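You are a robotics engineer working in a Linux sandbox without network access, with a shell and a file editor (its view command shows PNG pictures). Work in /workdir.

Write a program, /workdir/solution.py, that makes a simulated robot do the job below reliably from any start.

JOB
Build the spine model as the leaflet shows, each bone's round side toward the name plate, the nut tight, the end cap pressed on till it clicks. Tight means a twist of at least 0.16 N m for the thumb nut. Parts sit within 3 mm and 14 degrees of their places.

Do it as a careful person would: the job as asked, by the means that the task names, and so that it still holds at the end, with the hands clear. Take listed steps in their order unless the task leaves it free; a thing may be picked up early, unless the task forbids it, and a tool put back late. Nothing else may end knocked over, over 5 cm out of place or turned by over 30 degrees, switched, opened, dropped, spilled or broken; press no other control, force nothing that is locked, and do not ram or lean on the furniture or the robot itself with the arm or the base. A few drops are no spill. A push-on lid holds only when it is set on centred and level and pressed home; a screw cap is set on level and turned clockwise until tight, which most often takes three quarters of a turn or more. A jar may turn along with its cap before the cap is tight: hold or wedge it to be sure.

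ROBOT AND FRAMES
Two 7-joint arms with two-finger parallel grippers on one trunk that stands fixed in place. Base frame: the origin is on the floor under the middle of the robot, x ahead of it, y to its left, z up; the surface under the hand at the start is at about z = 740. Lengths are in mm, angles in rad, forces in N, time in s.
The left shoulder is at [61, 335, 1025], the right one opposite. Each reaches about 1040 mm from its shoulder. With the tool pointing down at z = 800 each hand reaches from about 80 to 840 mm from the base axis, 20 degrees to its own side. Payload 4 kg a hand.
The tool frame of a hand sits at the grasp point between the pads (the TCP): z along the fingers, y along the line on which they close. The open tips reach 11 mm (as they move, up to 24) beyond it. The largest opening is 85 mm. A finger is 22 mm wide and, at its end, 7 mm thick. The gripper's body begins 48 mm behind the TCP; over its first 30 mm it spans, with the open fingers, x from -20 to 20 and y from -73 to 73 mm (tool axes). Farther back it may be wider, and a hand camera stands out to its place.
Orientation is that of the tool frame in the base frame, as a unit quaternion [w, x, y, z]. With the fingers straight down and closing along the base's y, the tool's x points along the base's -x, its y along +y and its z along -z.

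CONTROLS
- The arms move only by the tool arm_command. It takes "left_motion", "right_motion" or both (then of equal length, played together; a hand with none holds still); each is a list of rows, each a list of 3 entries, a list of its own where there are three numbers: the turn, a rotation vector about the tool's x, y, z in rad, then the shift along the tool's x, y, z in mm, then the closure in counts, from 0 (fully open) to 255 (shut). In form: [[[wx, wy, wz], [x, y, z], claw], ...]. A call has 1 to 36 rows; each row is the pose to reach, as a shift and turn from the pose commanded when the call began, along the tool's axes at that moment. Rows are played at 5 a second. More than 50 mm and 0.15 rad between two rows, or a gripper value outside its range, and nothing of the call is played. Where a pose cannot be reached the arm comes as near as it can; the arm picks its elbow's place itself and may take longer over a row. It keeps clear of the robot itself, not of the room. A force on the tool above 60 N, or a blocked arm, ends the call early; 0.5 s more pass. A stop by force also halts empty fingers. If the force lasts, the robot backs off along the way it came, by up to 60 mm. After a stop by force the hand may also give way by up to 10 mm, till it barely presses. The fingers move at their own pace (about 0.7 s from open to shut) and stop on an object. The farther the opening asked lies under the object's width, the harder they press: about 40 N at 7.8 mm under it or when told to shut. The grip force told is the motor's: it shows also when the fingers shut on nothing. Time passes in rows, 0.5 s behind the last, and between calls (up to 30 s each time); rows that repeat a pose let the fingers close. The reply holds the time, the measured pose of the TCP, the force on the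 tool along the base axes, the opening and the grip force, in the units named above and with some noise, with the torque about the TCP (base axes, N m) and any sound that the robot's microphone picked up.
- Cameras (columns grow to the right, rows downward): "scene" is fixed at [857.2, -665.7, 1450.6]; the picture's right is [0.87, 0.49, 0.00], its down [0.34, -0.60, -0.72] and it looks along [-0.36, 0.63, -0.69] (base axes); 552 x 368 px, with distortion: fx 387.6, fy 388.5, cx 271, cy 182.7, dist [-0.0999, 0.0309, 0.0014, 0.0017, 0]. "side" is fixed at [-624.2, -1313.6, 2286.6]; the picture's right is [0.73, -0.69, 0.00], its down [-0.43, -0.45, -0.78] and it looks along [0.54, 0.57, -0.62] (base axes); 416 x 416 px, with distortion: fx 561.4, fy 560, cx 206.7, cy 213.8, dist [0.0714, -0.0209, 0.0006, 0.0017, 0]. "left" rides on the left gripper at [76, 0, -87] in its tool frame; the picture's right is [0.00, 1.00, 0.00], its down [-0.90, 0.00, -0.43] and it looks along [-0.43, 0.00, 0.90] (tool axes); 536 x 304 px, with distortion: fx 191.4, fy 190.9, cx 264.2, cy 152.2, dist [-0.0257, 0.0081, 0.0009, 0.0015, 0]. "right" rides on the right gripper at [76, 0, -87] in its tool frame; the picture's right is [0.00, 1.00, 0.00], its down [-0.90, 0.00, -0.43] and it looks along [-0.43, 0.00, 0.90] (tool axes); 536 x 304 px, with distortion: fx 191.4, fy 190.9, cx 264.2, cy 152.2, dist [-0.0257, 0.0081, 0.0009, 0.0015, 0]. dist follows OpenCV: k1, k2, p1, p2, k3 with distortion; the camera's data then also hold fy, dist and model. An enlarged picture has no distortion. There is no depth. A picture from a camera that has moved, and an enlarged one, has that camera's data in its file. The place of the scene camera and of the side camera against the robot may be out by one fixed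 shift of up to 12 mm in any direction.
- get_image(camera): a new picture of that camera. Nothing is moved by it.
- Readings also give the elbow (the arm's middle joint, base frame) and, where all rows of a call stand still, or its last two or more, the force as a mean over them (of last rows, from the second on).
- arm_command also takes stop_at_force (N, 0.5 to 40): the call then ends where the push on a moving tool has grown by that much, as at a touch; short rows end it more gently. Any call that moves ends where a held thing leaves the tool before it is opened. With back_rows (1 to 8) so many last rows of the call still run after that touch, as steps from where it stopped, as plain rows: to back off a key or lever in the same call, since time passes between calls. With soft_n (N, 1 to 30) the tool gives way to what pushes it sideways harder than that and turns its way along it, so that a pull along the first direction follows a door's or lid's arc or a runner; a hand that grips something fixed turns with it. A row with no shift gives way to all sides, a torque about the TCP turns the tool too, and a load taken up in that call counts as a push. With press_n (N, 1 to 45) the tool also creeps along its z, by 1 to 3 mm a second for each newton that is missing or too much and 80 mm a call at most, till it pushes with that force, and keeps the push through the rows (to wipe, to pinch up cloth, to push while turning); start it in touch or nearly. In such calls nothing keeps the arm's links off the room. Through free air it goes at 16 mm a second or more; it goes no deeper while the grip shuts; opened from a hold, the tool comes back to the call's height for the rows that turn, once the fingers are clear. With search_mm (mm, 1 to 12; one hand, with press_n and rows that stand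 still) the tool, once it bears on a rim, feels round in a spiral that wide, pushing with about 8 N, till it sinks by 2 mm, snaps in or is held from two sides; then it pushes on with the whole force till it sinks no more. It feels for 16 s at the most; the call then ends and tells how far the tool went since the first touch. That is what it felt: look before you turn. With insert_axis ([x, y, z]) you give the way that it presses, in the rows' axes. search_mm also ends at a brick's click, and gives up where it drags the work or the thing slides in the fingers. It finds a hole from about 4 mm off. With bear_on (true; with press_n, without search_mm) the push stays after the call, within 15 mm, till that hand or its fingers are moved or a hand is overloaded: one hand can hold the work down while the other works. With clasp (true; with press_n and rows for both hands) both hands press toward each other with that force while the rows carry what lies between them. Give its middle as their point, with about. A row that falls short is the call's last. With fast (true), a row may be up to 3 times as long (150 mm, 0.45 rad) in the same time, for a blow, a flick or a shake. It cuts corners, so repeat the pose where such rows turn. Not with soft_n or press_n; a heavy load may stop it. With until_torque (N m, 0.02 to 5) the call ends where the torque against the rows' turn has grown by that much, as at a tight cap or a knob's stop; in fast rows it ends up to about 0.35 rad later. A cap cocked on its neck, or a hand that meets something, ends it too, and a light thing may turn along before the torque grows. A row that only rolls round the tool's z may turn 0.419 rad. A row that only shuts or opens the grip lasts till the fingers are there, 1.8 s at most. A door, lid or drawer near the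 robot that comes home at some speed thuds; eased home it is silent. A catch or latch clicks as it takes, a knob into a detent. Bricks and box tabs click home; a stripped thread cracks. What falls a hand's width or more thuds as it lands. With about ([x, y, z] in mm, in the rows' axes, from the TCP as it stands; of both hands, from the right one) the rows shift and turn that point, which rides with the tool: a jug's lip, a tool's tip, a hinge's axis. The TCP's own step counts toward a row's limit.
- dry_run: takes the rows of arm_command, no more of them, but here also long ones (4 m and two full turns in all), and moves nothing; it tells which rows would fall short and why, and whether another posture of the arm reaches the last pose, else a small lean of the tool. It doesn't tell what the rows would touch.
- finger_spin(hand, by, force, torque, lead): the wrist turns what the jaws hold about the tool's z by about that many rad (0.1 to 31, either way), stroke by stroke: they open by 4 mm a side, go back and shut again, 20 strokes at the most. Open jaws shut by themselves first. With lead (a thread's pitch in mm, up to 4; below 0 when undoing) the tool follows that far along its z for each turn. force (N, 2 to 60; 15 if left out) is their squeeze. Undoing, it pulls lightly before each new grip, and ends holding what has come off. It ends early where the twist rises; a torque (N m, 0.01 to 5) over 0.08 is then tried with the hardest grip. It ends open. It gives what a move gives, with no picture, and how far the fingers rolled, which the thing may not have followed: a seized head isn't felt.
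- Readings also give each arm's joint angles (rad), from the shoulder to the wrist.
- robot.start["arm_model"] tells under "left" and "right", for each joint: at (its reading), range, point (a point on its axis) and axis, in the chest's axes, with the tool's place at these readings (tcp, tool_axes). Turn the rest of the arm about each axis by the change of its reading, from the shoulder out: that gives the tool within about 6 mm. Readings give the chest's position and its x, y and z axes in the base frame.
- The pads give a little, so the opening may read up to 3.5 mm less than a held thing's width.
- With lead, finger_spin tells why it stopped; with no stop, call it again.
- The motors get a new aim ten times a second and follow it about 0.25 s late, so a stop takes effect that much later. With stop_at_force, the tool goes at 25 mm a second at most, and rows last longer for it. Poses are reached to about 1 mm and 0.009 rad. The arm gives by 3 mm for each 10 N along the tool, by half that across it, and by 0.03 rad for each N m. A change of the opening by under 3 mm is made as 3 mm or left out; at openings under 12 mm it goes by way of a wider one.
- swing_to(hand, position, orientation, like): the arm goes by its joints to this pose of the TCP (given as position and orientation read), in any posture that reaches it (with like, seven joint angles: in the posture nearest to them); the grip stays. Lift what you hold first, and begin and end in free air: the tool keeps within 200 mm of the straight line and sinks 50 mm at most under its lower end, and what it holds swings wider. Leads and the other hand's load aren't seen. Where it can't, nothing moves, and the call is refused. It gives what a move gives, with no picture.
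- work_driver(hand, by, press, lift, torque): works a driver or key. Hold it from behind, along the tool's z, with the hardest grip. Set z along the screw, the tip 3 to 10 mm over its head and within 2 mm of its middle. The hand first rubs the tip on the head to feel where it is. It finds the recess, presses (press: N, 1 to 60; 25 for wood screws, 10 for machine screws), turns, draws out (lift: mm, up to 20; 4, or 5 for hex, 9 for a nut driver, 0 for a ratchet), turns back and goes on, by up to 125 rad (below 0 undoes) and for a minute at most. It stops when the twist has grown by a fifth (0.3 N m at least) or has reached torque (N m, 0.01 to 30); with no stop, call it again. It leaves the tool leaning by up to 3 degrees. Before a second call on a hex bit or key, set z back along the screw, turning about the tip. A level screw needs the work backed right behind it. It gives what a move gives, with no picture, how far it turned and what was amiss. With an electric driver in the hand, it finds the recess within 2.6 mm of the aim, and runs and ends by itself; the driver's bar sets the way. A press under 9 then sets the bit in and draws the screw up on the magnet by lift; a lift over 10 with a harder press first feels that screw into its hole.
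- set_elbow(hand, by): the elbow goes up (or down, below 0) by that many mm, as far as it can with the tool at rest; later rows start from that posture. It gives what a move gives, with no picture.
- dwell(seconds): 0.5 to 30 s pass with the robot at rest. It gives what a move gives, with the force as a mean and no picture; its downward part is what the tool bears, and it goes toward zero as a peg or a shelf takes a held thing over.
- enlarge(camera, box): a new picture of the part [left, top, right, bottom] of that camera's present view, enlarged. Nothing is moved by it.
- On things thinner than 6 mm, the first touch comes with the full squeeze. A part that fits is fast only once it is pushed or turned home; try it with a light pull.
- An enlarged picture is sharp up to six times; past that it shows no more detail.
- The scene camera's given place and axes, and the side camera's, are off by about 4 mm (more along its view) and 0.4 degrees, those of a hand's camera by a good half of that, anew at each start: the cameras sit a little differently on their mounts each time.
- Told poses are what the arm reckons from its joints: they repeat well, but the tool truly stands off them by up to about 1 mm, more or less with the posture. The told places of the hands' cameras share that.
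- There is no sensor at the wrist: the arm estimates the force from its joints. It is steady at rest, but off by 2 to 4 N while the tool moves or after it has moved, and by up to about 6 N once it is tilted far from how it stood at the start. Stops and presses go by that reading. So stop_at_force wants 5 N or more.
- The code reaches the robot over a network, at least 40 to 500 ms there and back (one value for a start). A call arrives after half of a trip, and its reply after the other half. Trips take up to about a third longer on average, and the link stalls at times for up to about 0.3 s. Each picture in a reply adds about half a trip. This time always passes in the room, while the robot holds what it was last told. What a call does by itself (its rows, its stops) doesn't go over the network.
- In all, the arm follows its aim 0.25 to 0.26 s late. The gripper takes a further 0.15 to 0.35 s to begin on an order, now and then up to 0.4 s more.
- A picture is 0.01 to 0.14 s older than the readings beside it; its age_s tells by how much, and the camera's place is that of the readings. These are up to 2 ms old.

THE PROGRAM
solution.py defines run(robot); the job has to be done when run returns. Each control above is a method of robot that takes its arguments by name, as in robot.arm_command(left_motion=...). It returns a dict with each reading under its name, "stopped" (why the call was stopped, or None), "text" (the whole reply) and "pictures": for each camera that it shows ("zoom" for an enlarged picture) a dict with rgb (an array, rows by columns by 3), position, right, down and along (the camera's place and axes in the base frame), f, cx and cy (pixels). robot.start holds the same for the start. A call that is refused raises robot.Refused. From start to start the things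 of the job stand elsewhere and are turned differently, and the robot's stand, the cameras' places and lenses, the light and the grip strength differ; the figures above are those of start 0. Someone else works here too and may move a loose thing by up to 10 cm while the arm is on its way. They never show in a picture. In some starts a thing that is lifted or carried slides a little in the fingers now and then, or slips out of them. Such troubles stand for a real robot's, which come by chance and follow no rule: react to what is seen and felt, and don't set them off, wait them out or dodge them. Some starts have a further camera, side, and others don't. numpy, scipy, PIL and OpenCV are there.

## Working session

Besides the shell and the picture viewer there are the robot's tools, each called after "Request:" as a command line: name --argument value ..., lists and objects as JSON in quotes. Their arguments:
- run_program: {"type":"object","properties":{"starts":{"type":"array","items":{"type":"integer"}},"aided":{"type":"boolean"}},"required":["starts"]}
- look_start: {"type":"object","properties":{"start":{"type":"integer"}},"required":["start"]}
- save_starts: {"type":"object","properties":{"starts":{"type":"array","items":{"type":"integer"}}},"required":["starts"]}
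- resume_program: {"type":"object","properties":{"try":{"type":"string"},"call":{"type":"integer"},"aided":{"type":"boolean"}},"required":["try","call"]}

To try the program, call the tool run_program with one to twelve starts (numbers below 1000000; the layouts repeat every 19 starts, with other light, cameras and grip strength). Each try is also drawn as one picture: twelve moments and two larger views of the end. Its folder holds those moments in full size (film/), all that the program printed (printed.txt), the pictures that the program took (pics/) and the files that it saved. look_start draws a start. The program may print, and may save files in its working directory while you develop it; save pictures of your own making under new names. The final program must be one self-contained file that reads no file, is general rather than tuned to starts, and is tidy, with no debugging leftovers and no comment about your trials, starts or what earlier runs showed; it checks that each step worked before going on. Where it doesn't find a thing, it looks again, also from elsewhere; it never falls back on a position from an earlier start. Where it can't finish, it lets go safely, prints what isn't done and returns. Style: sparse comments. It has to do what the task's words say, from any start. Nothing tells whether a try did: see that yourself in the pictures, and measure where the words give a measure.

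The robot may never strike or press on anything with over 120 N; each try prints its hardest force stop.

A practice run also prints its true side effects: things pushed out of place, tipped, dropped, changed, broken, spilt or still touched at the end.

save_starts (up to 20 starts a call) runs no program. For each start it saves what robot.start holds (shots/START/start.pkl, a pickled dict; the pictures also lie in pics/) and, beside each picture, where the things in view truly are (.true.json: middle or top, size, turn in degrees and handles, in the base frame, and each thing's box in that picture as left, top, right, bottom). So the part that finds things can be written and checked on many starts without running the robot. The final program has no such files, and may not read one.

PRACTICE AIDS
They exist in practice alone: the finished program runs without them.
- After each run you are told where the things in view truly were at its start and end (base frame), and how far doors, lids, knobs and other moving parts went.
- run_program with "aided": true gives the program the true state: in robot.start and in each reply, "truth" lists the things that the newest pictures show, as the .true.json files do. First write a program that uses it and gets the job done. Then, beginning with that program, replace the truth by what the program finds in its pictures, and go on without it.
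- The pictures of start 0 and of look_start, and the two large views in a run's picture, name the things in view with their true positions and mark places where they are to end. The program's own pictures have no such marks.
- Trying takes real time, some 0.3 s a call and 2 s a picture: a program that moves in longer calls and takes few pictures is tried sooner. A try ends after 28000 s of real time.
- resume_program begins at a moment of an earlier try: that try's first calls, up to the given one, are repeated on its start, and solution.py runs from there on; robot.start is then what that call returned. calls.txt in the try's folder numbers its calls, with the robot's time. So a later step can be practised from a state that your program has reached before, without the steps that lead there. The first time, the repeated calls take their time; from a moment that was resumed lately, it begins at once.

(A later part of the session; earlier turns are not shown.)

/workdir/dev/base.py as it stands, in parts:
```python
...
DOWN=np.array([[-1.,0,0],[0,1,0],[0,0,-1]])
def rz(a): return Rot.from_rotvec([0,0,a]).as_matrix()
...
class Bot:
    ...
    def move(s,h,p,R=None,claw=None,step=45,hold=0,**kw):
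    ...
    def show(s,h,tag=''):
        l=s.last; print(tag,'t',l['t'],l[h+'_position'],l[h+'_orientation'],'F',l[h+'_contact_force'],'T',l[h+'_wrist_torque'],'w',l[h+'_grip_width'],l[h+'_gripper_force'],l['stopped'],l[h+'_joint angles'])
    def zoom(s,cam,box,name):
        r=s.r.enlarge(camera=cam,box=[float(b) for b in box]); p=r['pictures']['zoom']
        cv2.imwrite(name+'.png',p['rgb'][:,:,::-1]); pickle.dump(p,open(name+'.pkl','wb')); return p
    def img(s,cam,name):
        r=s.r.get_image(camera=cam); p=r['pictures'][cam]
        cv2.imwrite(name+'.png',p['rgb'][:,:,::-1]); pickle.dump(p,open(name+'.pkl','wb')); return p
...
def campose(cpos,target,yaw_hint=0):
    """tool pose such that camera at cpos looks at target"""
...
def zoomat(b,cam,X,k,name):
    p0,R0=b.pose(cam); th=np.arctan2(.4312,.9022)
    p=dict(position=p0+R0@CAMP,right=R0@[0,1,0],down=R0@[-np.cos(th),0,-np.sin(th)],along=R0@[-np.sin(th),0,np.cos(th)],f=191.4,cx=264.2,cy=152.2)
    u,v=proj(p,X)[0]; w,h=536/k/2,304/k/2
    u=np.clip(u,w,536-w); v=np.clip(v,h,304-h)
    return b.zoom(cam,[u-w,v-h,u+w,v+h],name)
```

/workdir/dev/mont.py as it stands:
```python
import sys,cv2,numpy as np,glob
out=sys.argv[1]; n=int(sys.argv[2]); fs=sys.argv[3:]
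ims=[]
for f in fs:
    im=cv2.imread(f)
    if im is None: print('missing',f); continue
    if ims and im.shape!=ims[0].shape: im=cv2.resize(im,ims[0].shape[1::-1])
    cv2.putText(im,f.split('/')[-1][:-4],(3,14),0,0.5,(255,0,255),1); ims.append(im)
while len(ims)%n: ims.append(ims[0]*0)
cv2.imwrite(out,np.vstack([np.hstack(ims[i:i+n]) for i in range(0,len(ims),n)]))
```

View /tmp/a.png

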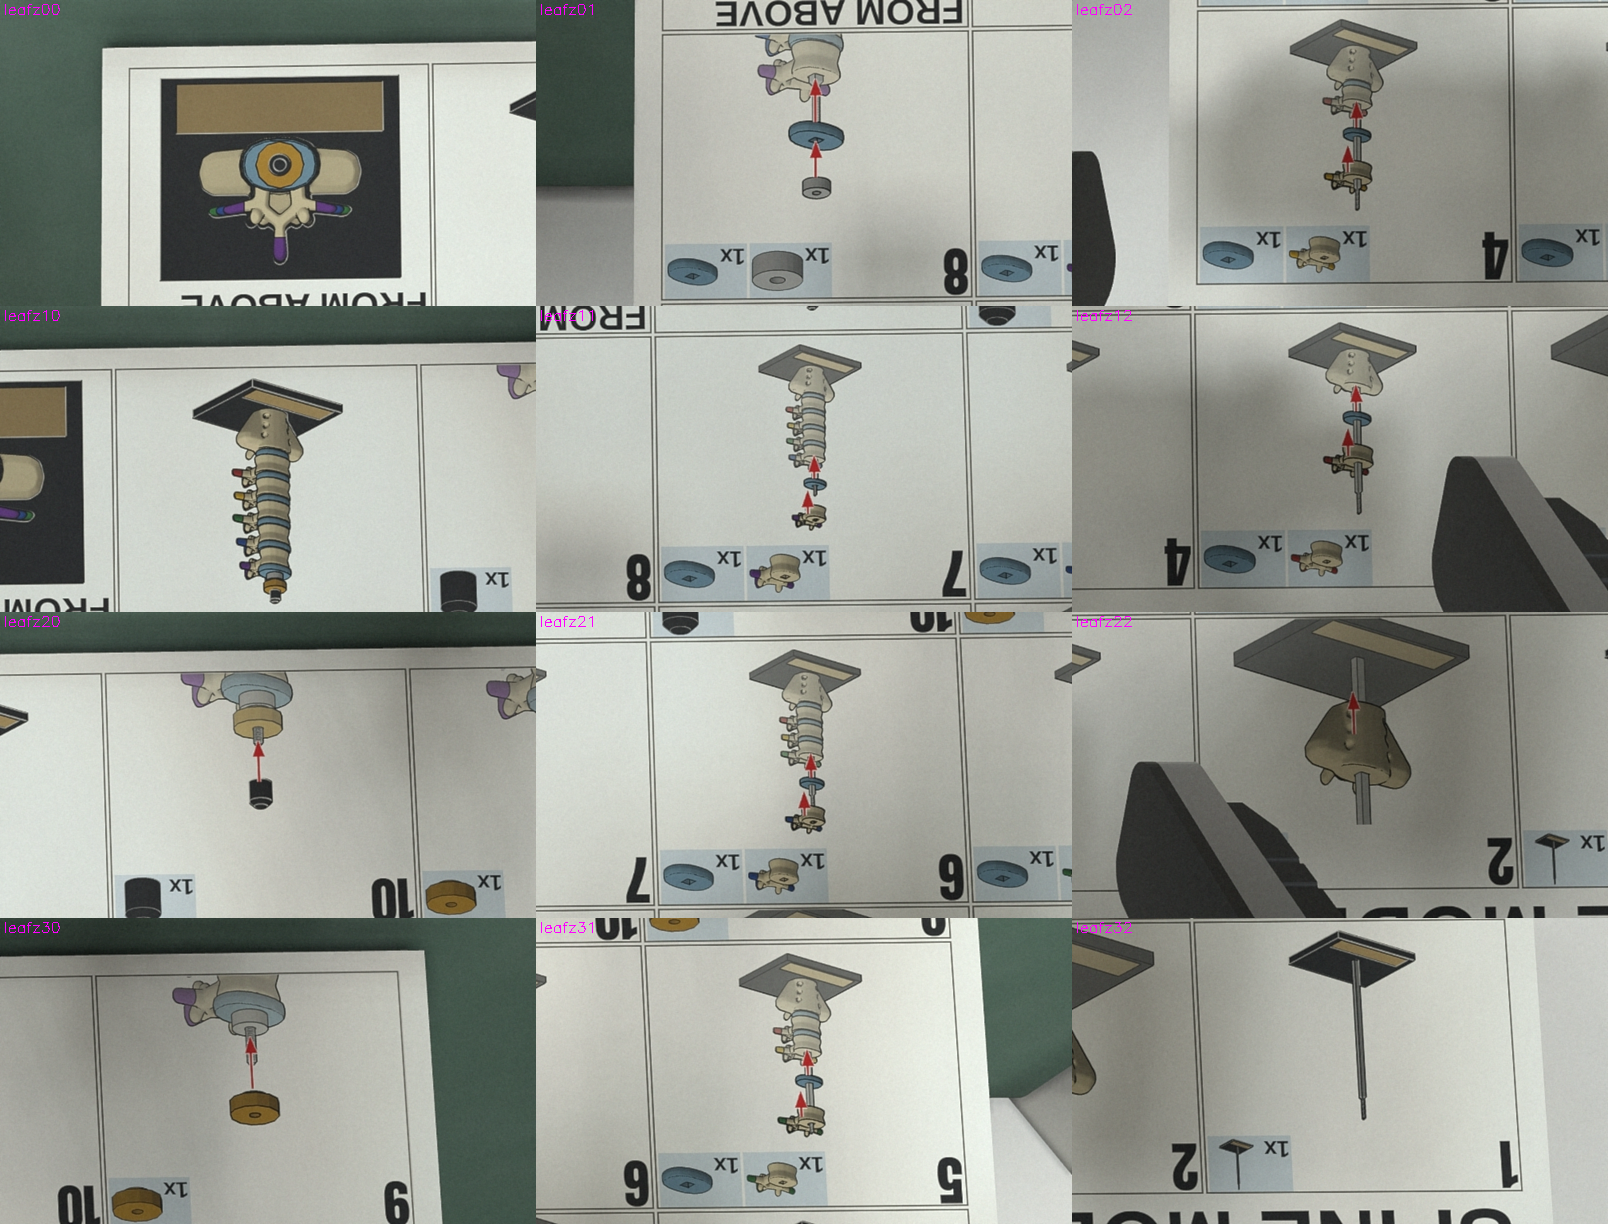

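View /tmp/b.png

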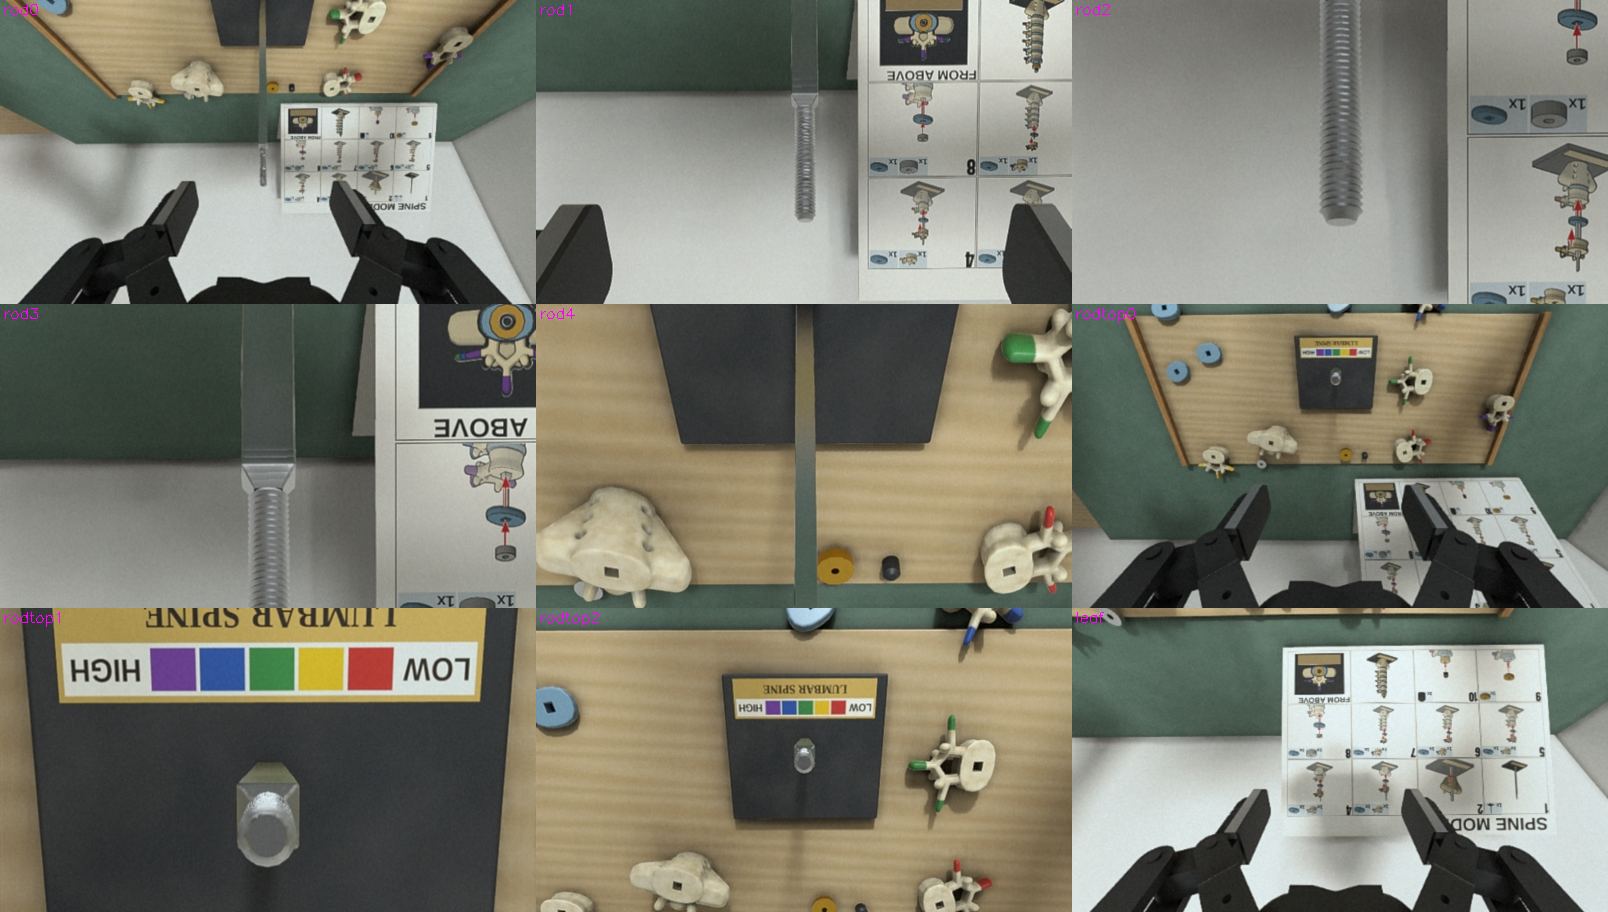

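View /tmp/c.png

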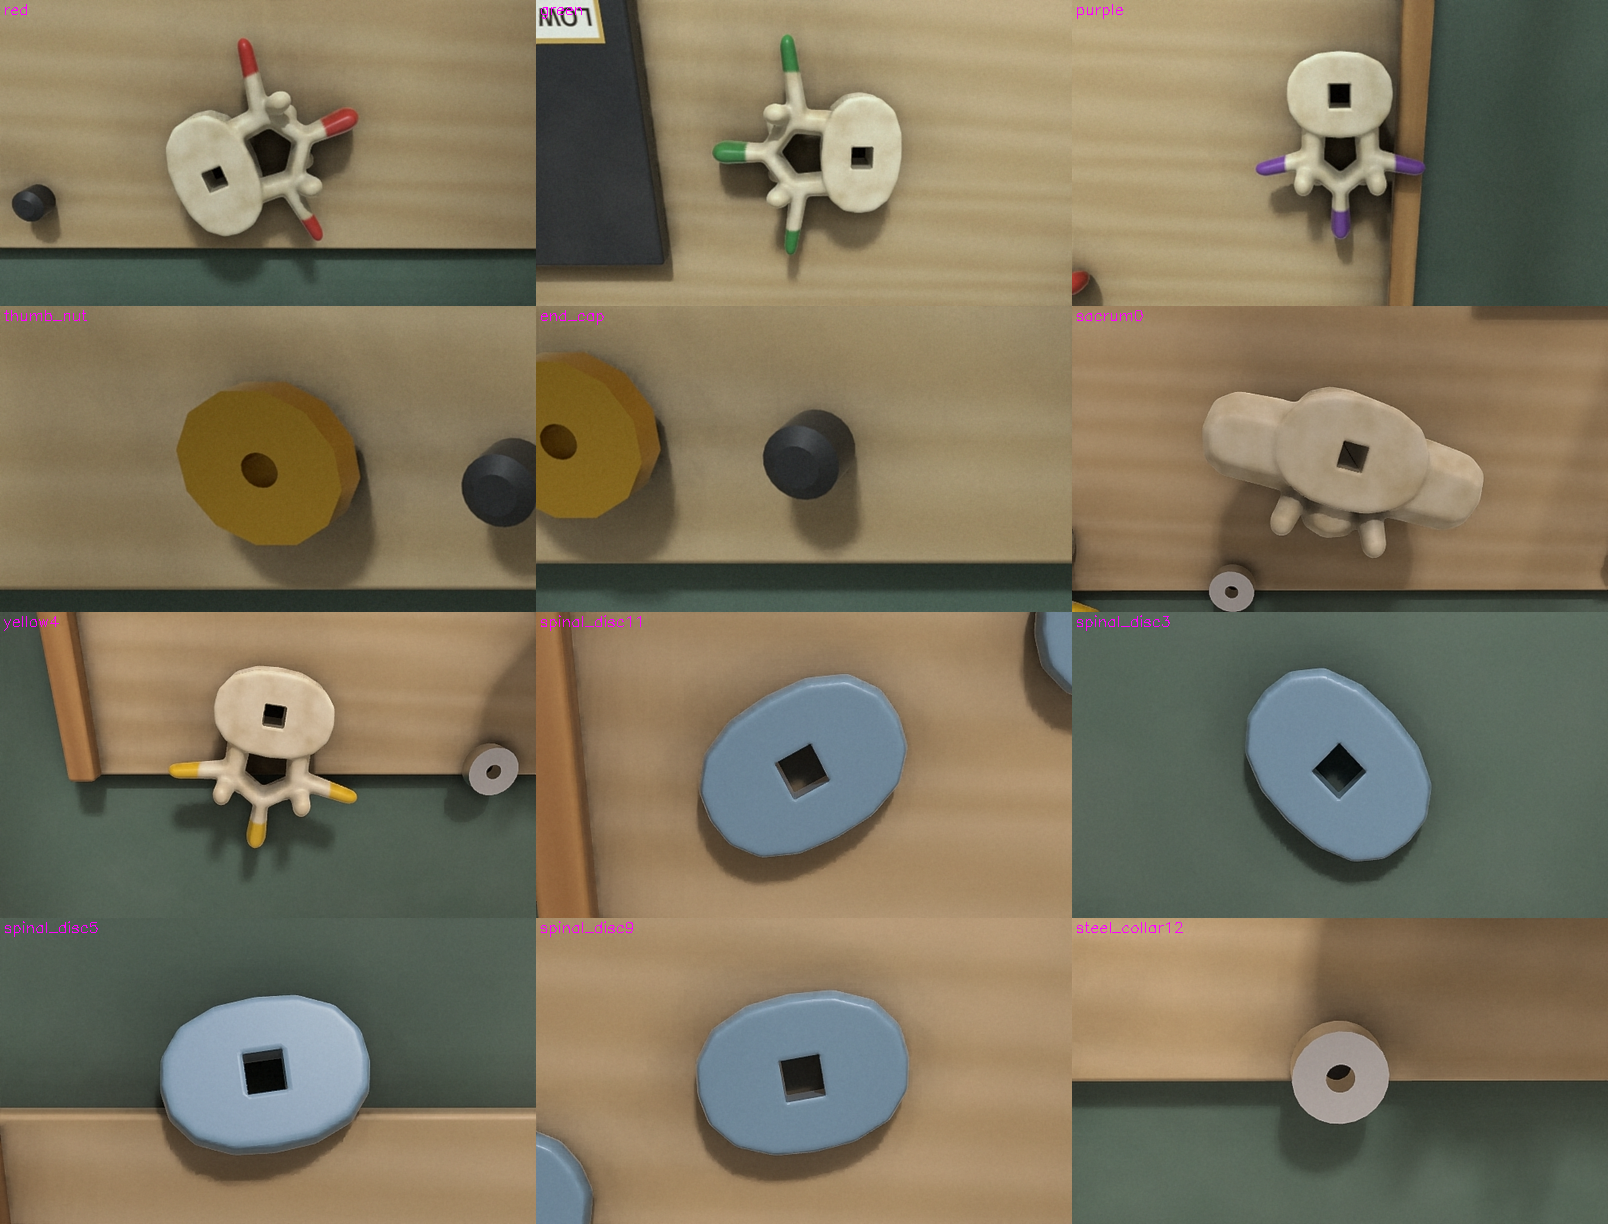

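```bash
cd /workdir; cat dev/base.py > solution.py; cat >> solution.py <<'EOF'
def run(robot):
    b=Bot(robot)
    r=robot.dry_run(left_motion=[[[0,0,0],[-400,0,0],0],[[0,0,3.],[0,0,0],0]]); print(r['text']); print({k:v for k,v in r.items() if k not in('text','truth')})
    r=robot.dry_run(left_motion=[[[0,0,0],[-40,0,0],0]]); print(r['text'])
    b.move('left',[400,130,950],DOWN,hold=2); b.show('left')
    p,R=campose(np.array([380,-190,1010.]),[380,130,1010],np.pi/2)
    print(p,R)
    b.move('right',[400,-200,1000],rz(np.pi/2)@DOWN)
    b.move('right',p,R,hold=2); b.show('right')
    b.img('right','g0')
    zoomat(b,'right',[380,130,1040],1.6,'g1')
    zoomat(b,'right',[360,130,1010],3,'g2')
    for c in (0,60,120,180,220,255):
        b.move('left',[400,130,950],rz(np.pi/2)@DOWN,claw=c,hold=6); b.show('left',str(c))
        zoomat(b,'right',[400,130,980],3,'f%d'%c)
        b.zoom('left',[134,152,402,304],'own%d'%c)
    zoomat(b,'right',[400,130,1040],1.6,'g3')
    b.move('left',[400,250,1050],DOWN,claw=0,hold=2)
    b.move('right',[450,-250,1000],DOWN)
    # sacrum side views
    S=np.array([689,-113,780.])
    for nm,az in (('s_side',np.radians(76)),):
        cp=S+np.array([-np.cos(az)*190,-np.sin(az)*190,70])
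        p,R=campose(cp,S+[0,0,-60],az); print(p)
        b.move('right',p+[0,0,80],R); b.move('right',p,R,hold=2); b.show('right')
        zoomat(b,'right',S,3.5,nm)
        b.move('right',p+[0,0,100],R)
    G=np.array([436,171,755.])
    for nm,az in (('v_side',np.radians(-28)),):
        cp=G+np.array([-np.cos(az)*170,-np.sin(az)*170,70])
        p,R=campose(cp,G+[0,0,-70],az); print(p)
        b.move('left',p+[0,0,80],R); b.move('left',p,R,hold=2); b.show('left')
        zoomat(b,'left',G,4,nm)
EOF
```

```text
(no output)
```

Request:
run_program --starts '[0]'

```text
start 0: the program ran to its end; ended at 40 s after 36 calls; force stops 0; side effects: none; picture: runs/004_start0/film.png
truly, at the start (base frame, mm): sacrum middle [689.0, -113.0, 780.0], turned -104.0 degrees; spinal disc middle [346.0, -101.0, 744.0], turned -173.0 degrees; red-tipped vertebra middle [711.0, 190.0, 764.0], turned 22.0 degrees; spinal disc middle [392.0, -204.0, 744.0], turned 44.0 degrees; yellow-tipped vertebra middle [752.0, -263.0, 764.0], turned -99.0 degrees; spinal disc middle [451.0, -281.0, 750.0], turned -83.0 degrees; green-tipped vertebra middle [573.0, 159.0, 764.0], turned 180.0 degrees; spinal disc middle [443.0, 23.0, 749.0], turned 121.0 degrees; blue-tipped vertebra middle [436.0, 171.0, 755.0], turned -28.0 degrees; spinal disc middle [521.0, -222.0, 753.0], turned -80.0 degrees; purple-tipped vertebra middle [636.0, 351.0, 764.0], turned -90.0 degrees; spinal disc middle [552.0, -293.0, 753.0], turned -62.0 degrees; steel collar middle [756.0, -161.0, 753.0], turned -145.0 degrees; thumb nut middle [731.0, 39.0, 755.0], turned 15.0 degrees; end cap middle [735.0, 83.0, 757.0], turned 32.0 degrees; spine stand middle [560.0, 17.0, 892.0], turned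 -90.0 degrees
truly, at the end (base frame, mm): sacrum middle [689.0, -113.0, 780.0], turned -104.0 degrees; spinal disc middle [346.0, -101.0, 744.0], turned -173.0 degrees; red-tipped vertebra middle [711.0, 190.0, 764.0], turned 22.0 degrees; spinal disc middle [392.0, -204.0, 744.0], turned 44.0 degrees; yellow-tipped vertebra middle [752.0, -263.0, 764.0], turned -99.0 degrees; spinal disc middle [451.0, -281.0, 750.0], turned -83.0 degrees; green-tipped vertebra middle [573.0, 159.0, 764.0], turned 180.0 degrees; spinal disc middle [443.0, 23.0, 749.0], turned 121.0 degrees; blue-tipped vertebra middle [436.0, 171.0, 755.0], turned -28.0 degrees; spinal disc middle [521.0, -222.0, 753.0], turned -80.0 degrees; purple-tipped vertebra middle [636.0, 351.0, 764.0], turned -90.0 degrees; spinal disc middle [552.0, -293.0, 753.0], turned -62.0 degrees; steel collar middle [756.0, -161.0, 753.0], turned -145.0 degrees; thumb nut middle [731.0, 39.0, 755.0], turned 15.0 degrees; end cap middle [735.0, 83.0, 757.0], turned 32.0 degrees; spine stand middle [560.0, 17.0, 892.0], turned -90.0 degrees
left hand would fall short: row 1, 2 (row 1: joint 4 at its end (1 is at the shoulder); short by 176.0 mm and 0.0 rad; another posture of the arm reaches the last pose)
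{'stopped': None, 'left hand would fall short': 'row 1, 2 (row 1: joint 4 at its end (1 is at the shoulder); short by 176.0 mm and 0.0 rad; another posture of the arm reaches the last pose)', 'pictures': {}}
every row is in reach
 t 1.8 [399.7, 130.3, 949.6] [0.0, 0.0, 1.0, 0.0] F [-0.6, 2.6, 0.1] T [-0.38, -0.02, 0.02] w 85.1 0.0 None [0.206, 0.344, -0.426, 1.81, 0.164, 1.025, 2.447]
[ 380.          -78.73174075 1041.05437947] [[ 0.         -1.          0.        ]
 [-0.43122193  0.          0.90224589]
 [-0.90224589  0.         -0.43122193]]
 t 7.6 [379.4, -78.8, 1041.7] [0.376, -0.598, 0.598, 0.38] F [1.9, 0.5, 2.4] T [-0.36, 0.25, 0.34] w 85.1 0.1 None [-0.501, 1.831, -2.524, 2.159, 1.318, 1.374, 3.053]
0 t 12.3 [400.7, 129.8, 950.4] [0.0, -0.707, 0.707, -0.001] F [1.0, 0.1, -0.3] T [-0.19, 0.11, -0.1] w 85.1 0.1 None [0.436, 0.312, -0.119, 1.815, 0.042, 1.014, 1.0]
60 t 14.7 [399.2, 130.1, 950.5] [0.0, -0.707, 0.707, -0.001] F [-0.7, 0.5, 1.0] T [-0.2, -0.13, -0.09] w 65.4 0.2 None [0.436, 0.311, -0.119, 1.82, 0.042, 1.012, 0.998]
120 t 17.0 [400.5, 130.0, 949.8] [0.002, -0.707, 0.707, 0.003] F [-0.1, -1.1, 0.5] T [0.01, -0.06, -0.01] w 45.2 0.1 None [0.44, 0.318, -0.117, 1.81, 0.047, 1.021, 0.993]
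180 t 19.3 [399.5, 129.6, 949.6] [0.0, -0.707, 0.707, -0.001] F [-0.9, 0.6, 1.2] T [-0.22, -0.06, -0.02] w 25.1 0.0 None [0.438, 0.312, -0.119, 1.819, 0.044, 1.011, 0.997]
220 t 21.6 [400.6, 130.3, 949.6] [-0.004, -0.707, 0.707, 0.0] F [-1.3, -0.3, -0.6] T [-0.07, -0.17, -0.05] w 11.0 0.0 None [0.429, 0.316, -0.12, 1.813, 0.035, 1.016, 1.011]
255 t 24.0 [400.0, 129.8, 950.7] [0.0, 0.707, -0.707, 0.001] F [-1.3, -0.1, 0.0] T [-0.12, -0.09, -0.07] w 0.0 29.3 None [0.436, 0.311, -0.12, 1.817, 0.044, 1.014, 0.998]
[ 669.49296928 -191.2384269   812.79800855]
 t 34.7 [610.5, -205.9, 921.1] [0.156, -0.455, 0.868, 0.123] F [3.1, 1.4, 2.4] T [-0.41, 0.5, 0.22] w 85.1 0.0 None [-0.443, 1.621, -2.236, 1.518, 1.625, 1.833, 3.063]
[379.16716028 201.21855691 778.23777504]
 t 40.1 [381.3, 200.4, 849.5] [0.209, 0.236, 0.948, -0.05] F [-0.9, 2.7, -0.2] T [-0.23, -0.03, -0.1] w 84.7 0.0 None [0.216, 0.29, -0.126, 2.531, 0.248, -0.108, 3.047]
```

```bash
cd /workdir/runs/004_start0; python3 ../../dev/mont.py /tmp/a.png 3 g0.png g1.png g2.png g3.png f0.png f120.png f220.png f255.png own0.png own120.png own220.png own255.png s_side.png v_side.png
```

```text
(no output)
```

View /tmp/a.png

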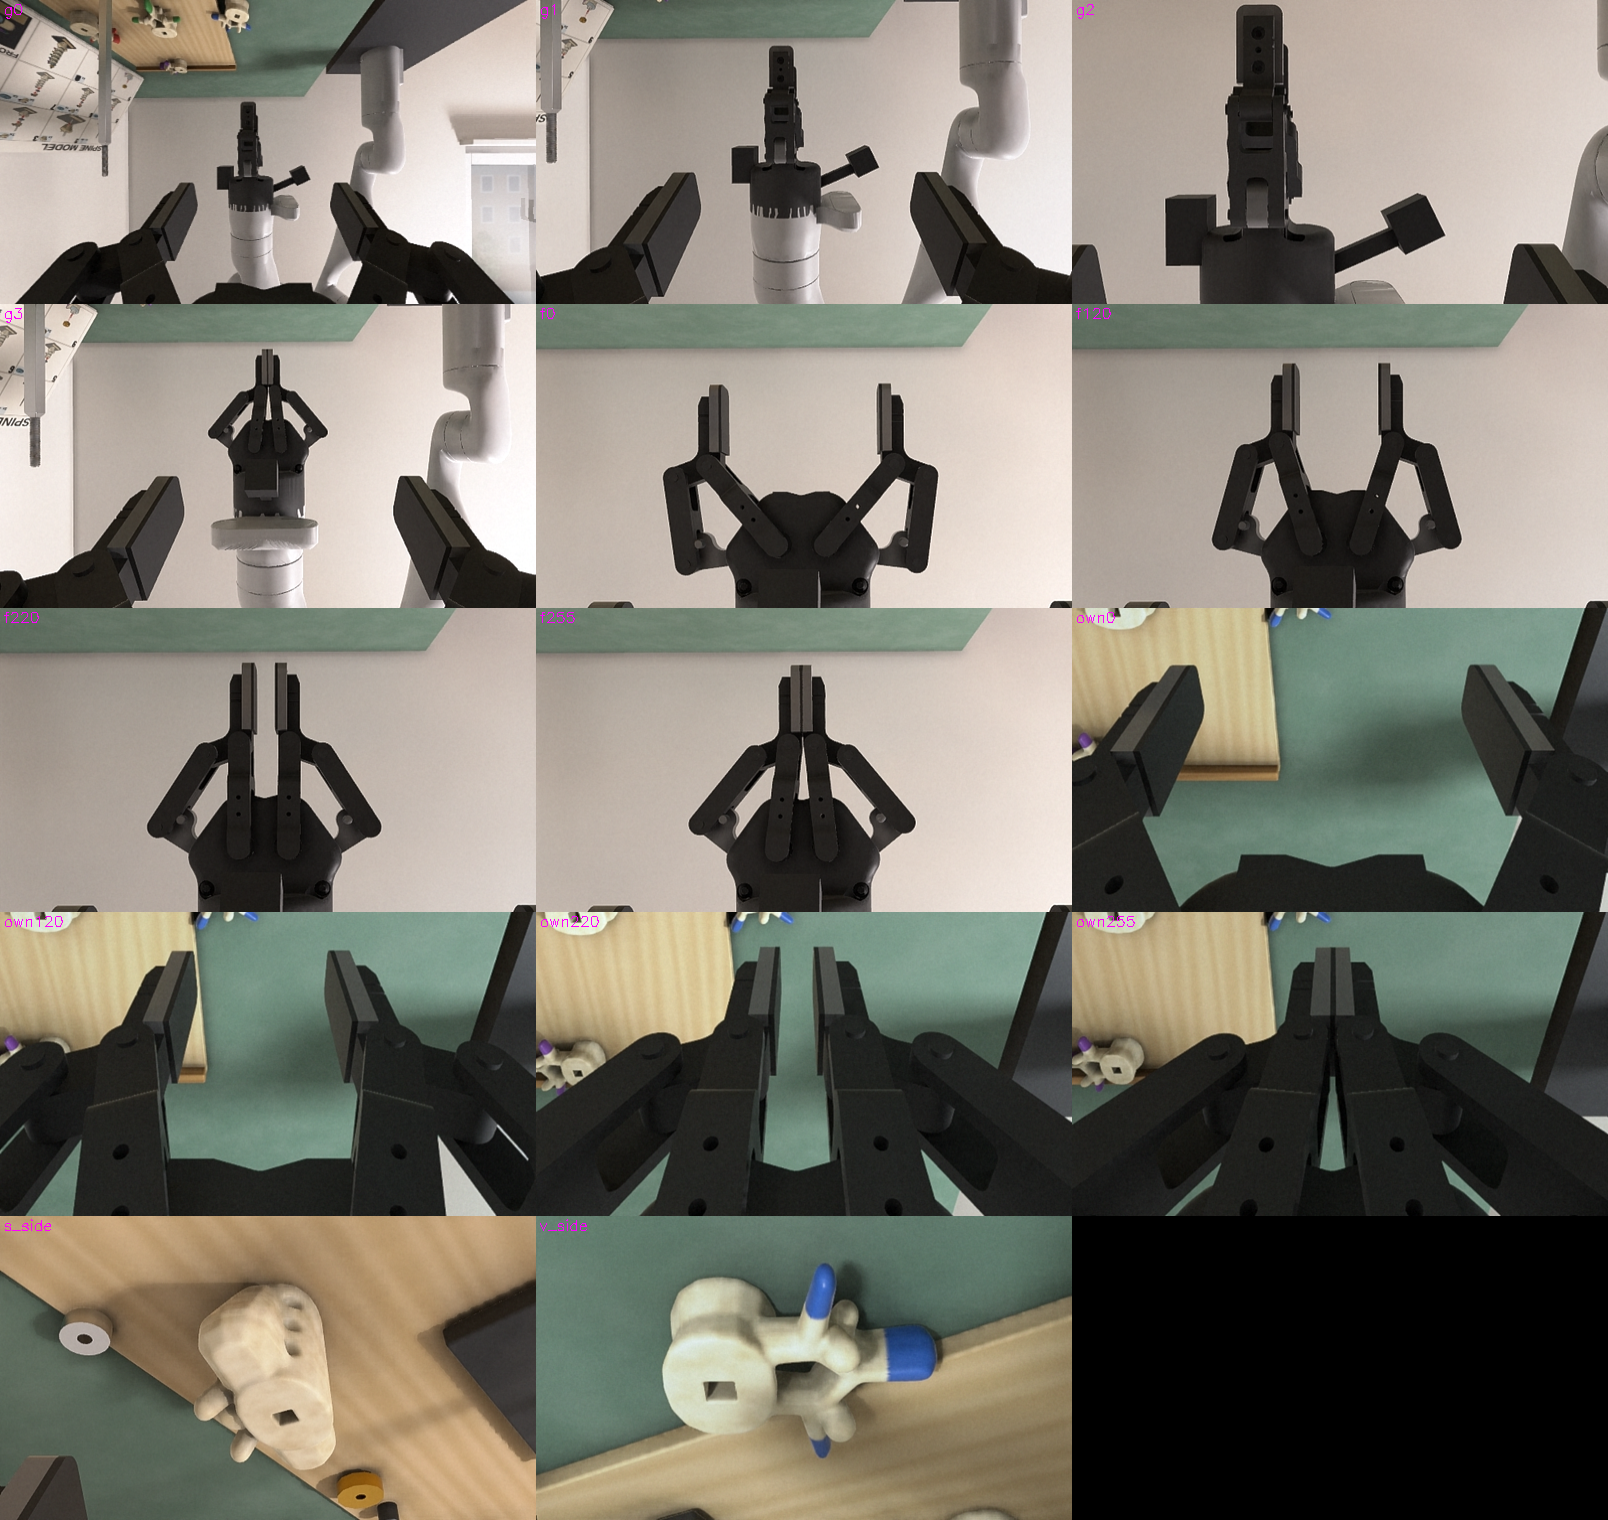

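```bash
cd /workdir; cat > dev/util.py <<'EOF'
import numpy as np, cv2, pickle, json
def load(f):
    if f.endswith('.pkl'): return pickle.load(open(f,'rb'))
    p=json.load(open(f[:-4]+'.json')); p={k:(np.array(v) if isinstance(v,list) else v) for k,v in p.items()}
    p['rgb']=cv2.imread(f)[:,:,::-1].copy(); return p
def proj(p,X):
    X=np.asarray(X,float)-p['position']; z=X@p['along']; x=X@p['right']/z; y=X@p['down']/z
    if 'dist' in p:
        k1,k2,p1,p2,k3=p['dist']; r=x*x+y*y; s=1+k1*r+k2*r*r+k3*r**3
        x,y=x*s+2*p1*x*y+p2*(r+2*x*x),y*s+p1*(r+2*y*y)+2*p2*x*y
    return np.stack([p['cx']+p['f']*x,p['cy']+p.get('fy',p['f'])*y],-1)
def rect(p,o,ex,ey,xr,yr,s,grid=10):
    xs=np.arange(xr[0],xr[1],1/s); ys=np.arange(yr[0],yr[1],1/s)
    X=np.array(o,float)+xs[None,:,None]*np.array(ex)+ys[:,None,None]*np.array(ey)
    uv=proj(p,X).astype(np.float32)
    im=cv2.remap(p['rgb'],uv[...,0],uv[...,1],cv2.INTER_CUBIC)[:,:,::-1].copy()
    if grid:
        o=im.copy()
        for x in range(int(np.ceil(xr[0]/grid))*grid,int(xr[1]),grid):
            c=int(round((x-xr[0])*s)); cv2.line(o,(c,0),(c,len(ys)),(255,0,255) if x else (0,0,255),1); cv2.putText(im,str(x),(c+1,10),0,.35,(0,255,255)) if x%(2*grid)==0 else 0
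        for y in range(int(np.ceil(yr[0]/grid))*grid,int(yr[1]),grid):
            c=int(round((y-yr[0])*s)); cv2.line(o,(0,c),(len(xs),c),(255,0,255) if y else (0,0,255),1); cv2.putText(im,str(y),(1,c-1),0,.35,(0,255,255)) if y%(2*grid)==0 else 0
        im=cv2.addWeighted(im,.7,o,.3,0)
    return im
EOF
cd runs/004_start0; PYTHONPATH=../../dev python3 -c "
from util import *
a=rect(load('g1.pkl'),[399.7,130.3,949.6],[-1,0,0],[0,0,-1],(-90,120),(-200,30),3.5)
b=rect(load('g3.pkl'),[400,129.8-11,950.7],[1,0,0],[0,0,-1],(-90,90),(-200,30),3.5)
cv2.imwrite('/tmp/a.png',np.hstack([a,b]))
"
```

```text
Traceback (most recent call last):
  File "<string>", line 2, in <module>
    from util import *
  File "/workdir/dev/util.py", line 1, in <module>
    import numpy as np, cv2, pickle, json
ModuleNotFoundError: No module named 'cv2'
```

View /tmp/a.png

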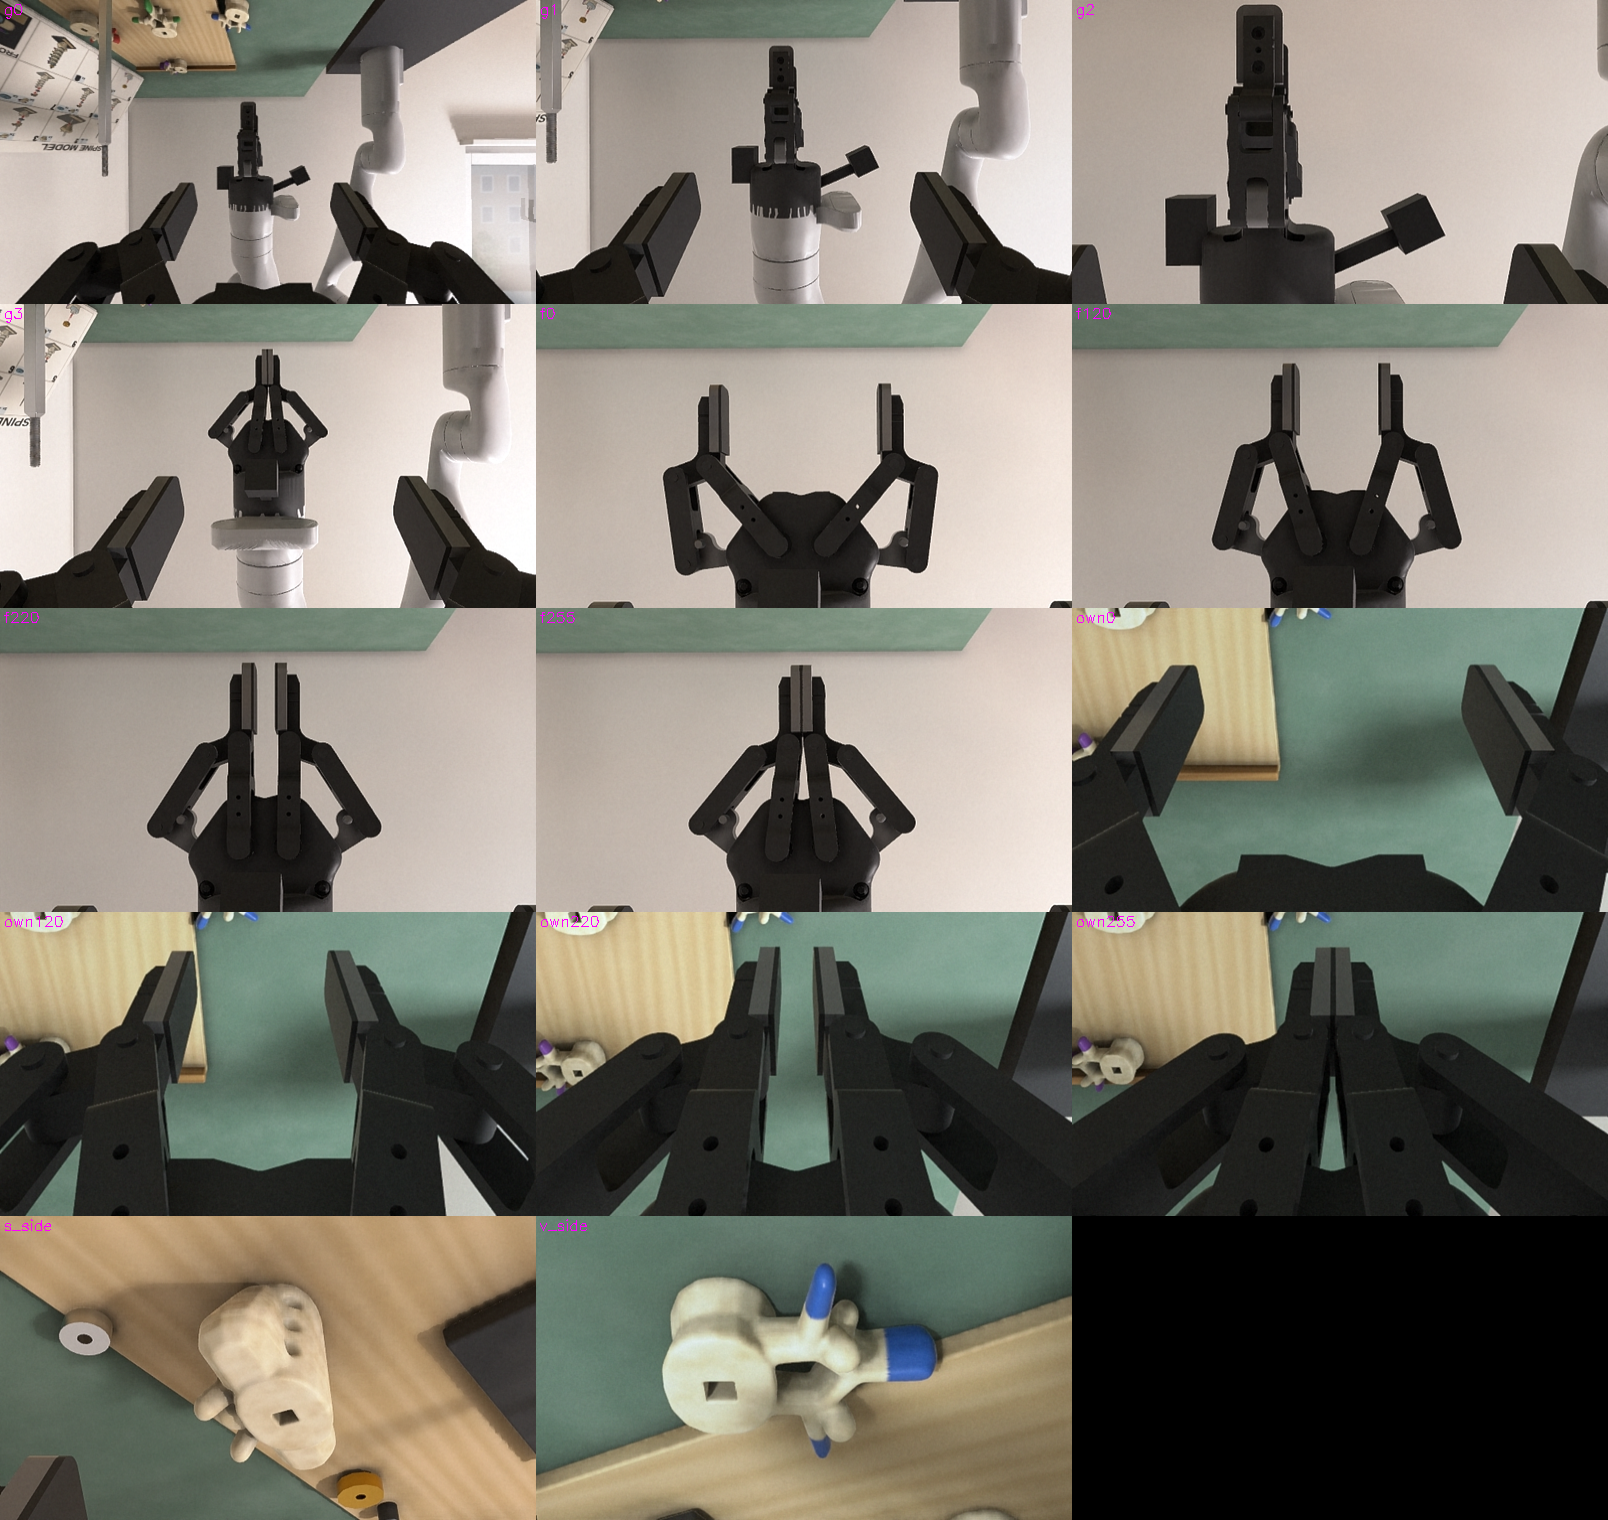

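```bash
cd /workdir; echo $PYTHONPATH; cat > dev/py <<'EOF'
#!/bin/bash
PYTHONPATH=$PYTHONPATH:/workdir/dev:/workdir exec python3 "$@"
EOF
chmod +x dev/py; cd runs/004_start0; ../../dev/py -c "
from util import *
a=rect(load('g1.pkl'),[399.7,130.3,949.6],[-1,0,0],[0,0,-1],(-90,120),(-200,30),3.5)
b=rect(load('g3.pkl'),[400,129.8-11,950.7],[1,0,0],[0,0,-1],(-90,90),(-200,30),3.5)
cv2.imwrite('/tmp/a.png',np.hstack([a,b]))
"
```

```text
(no output)
```

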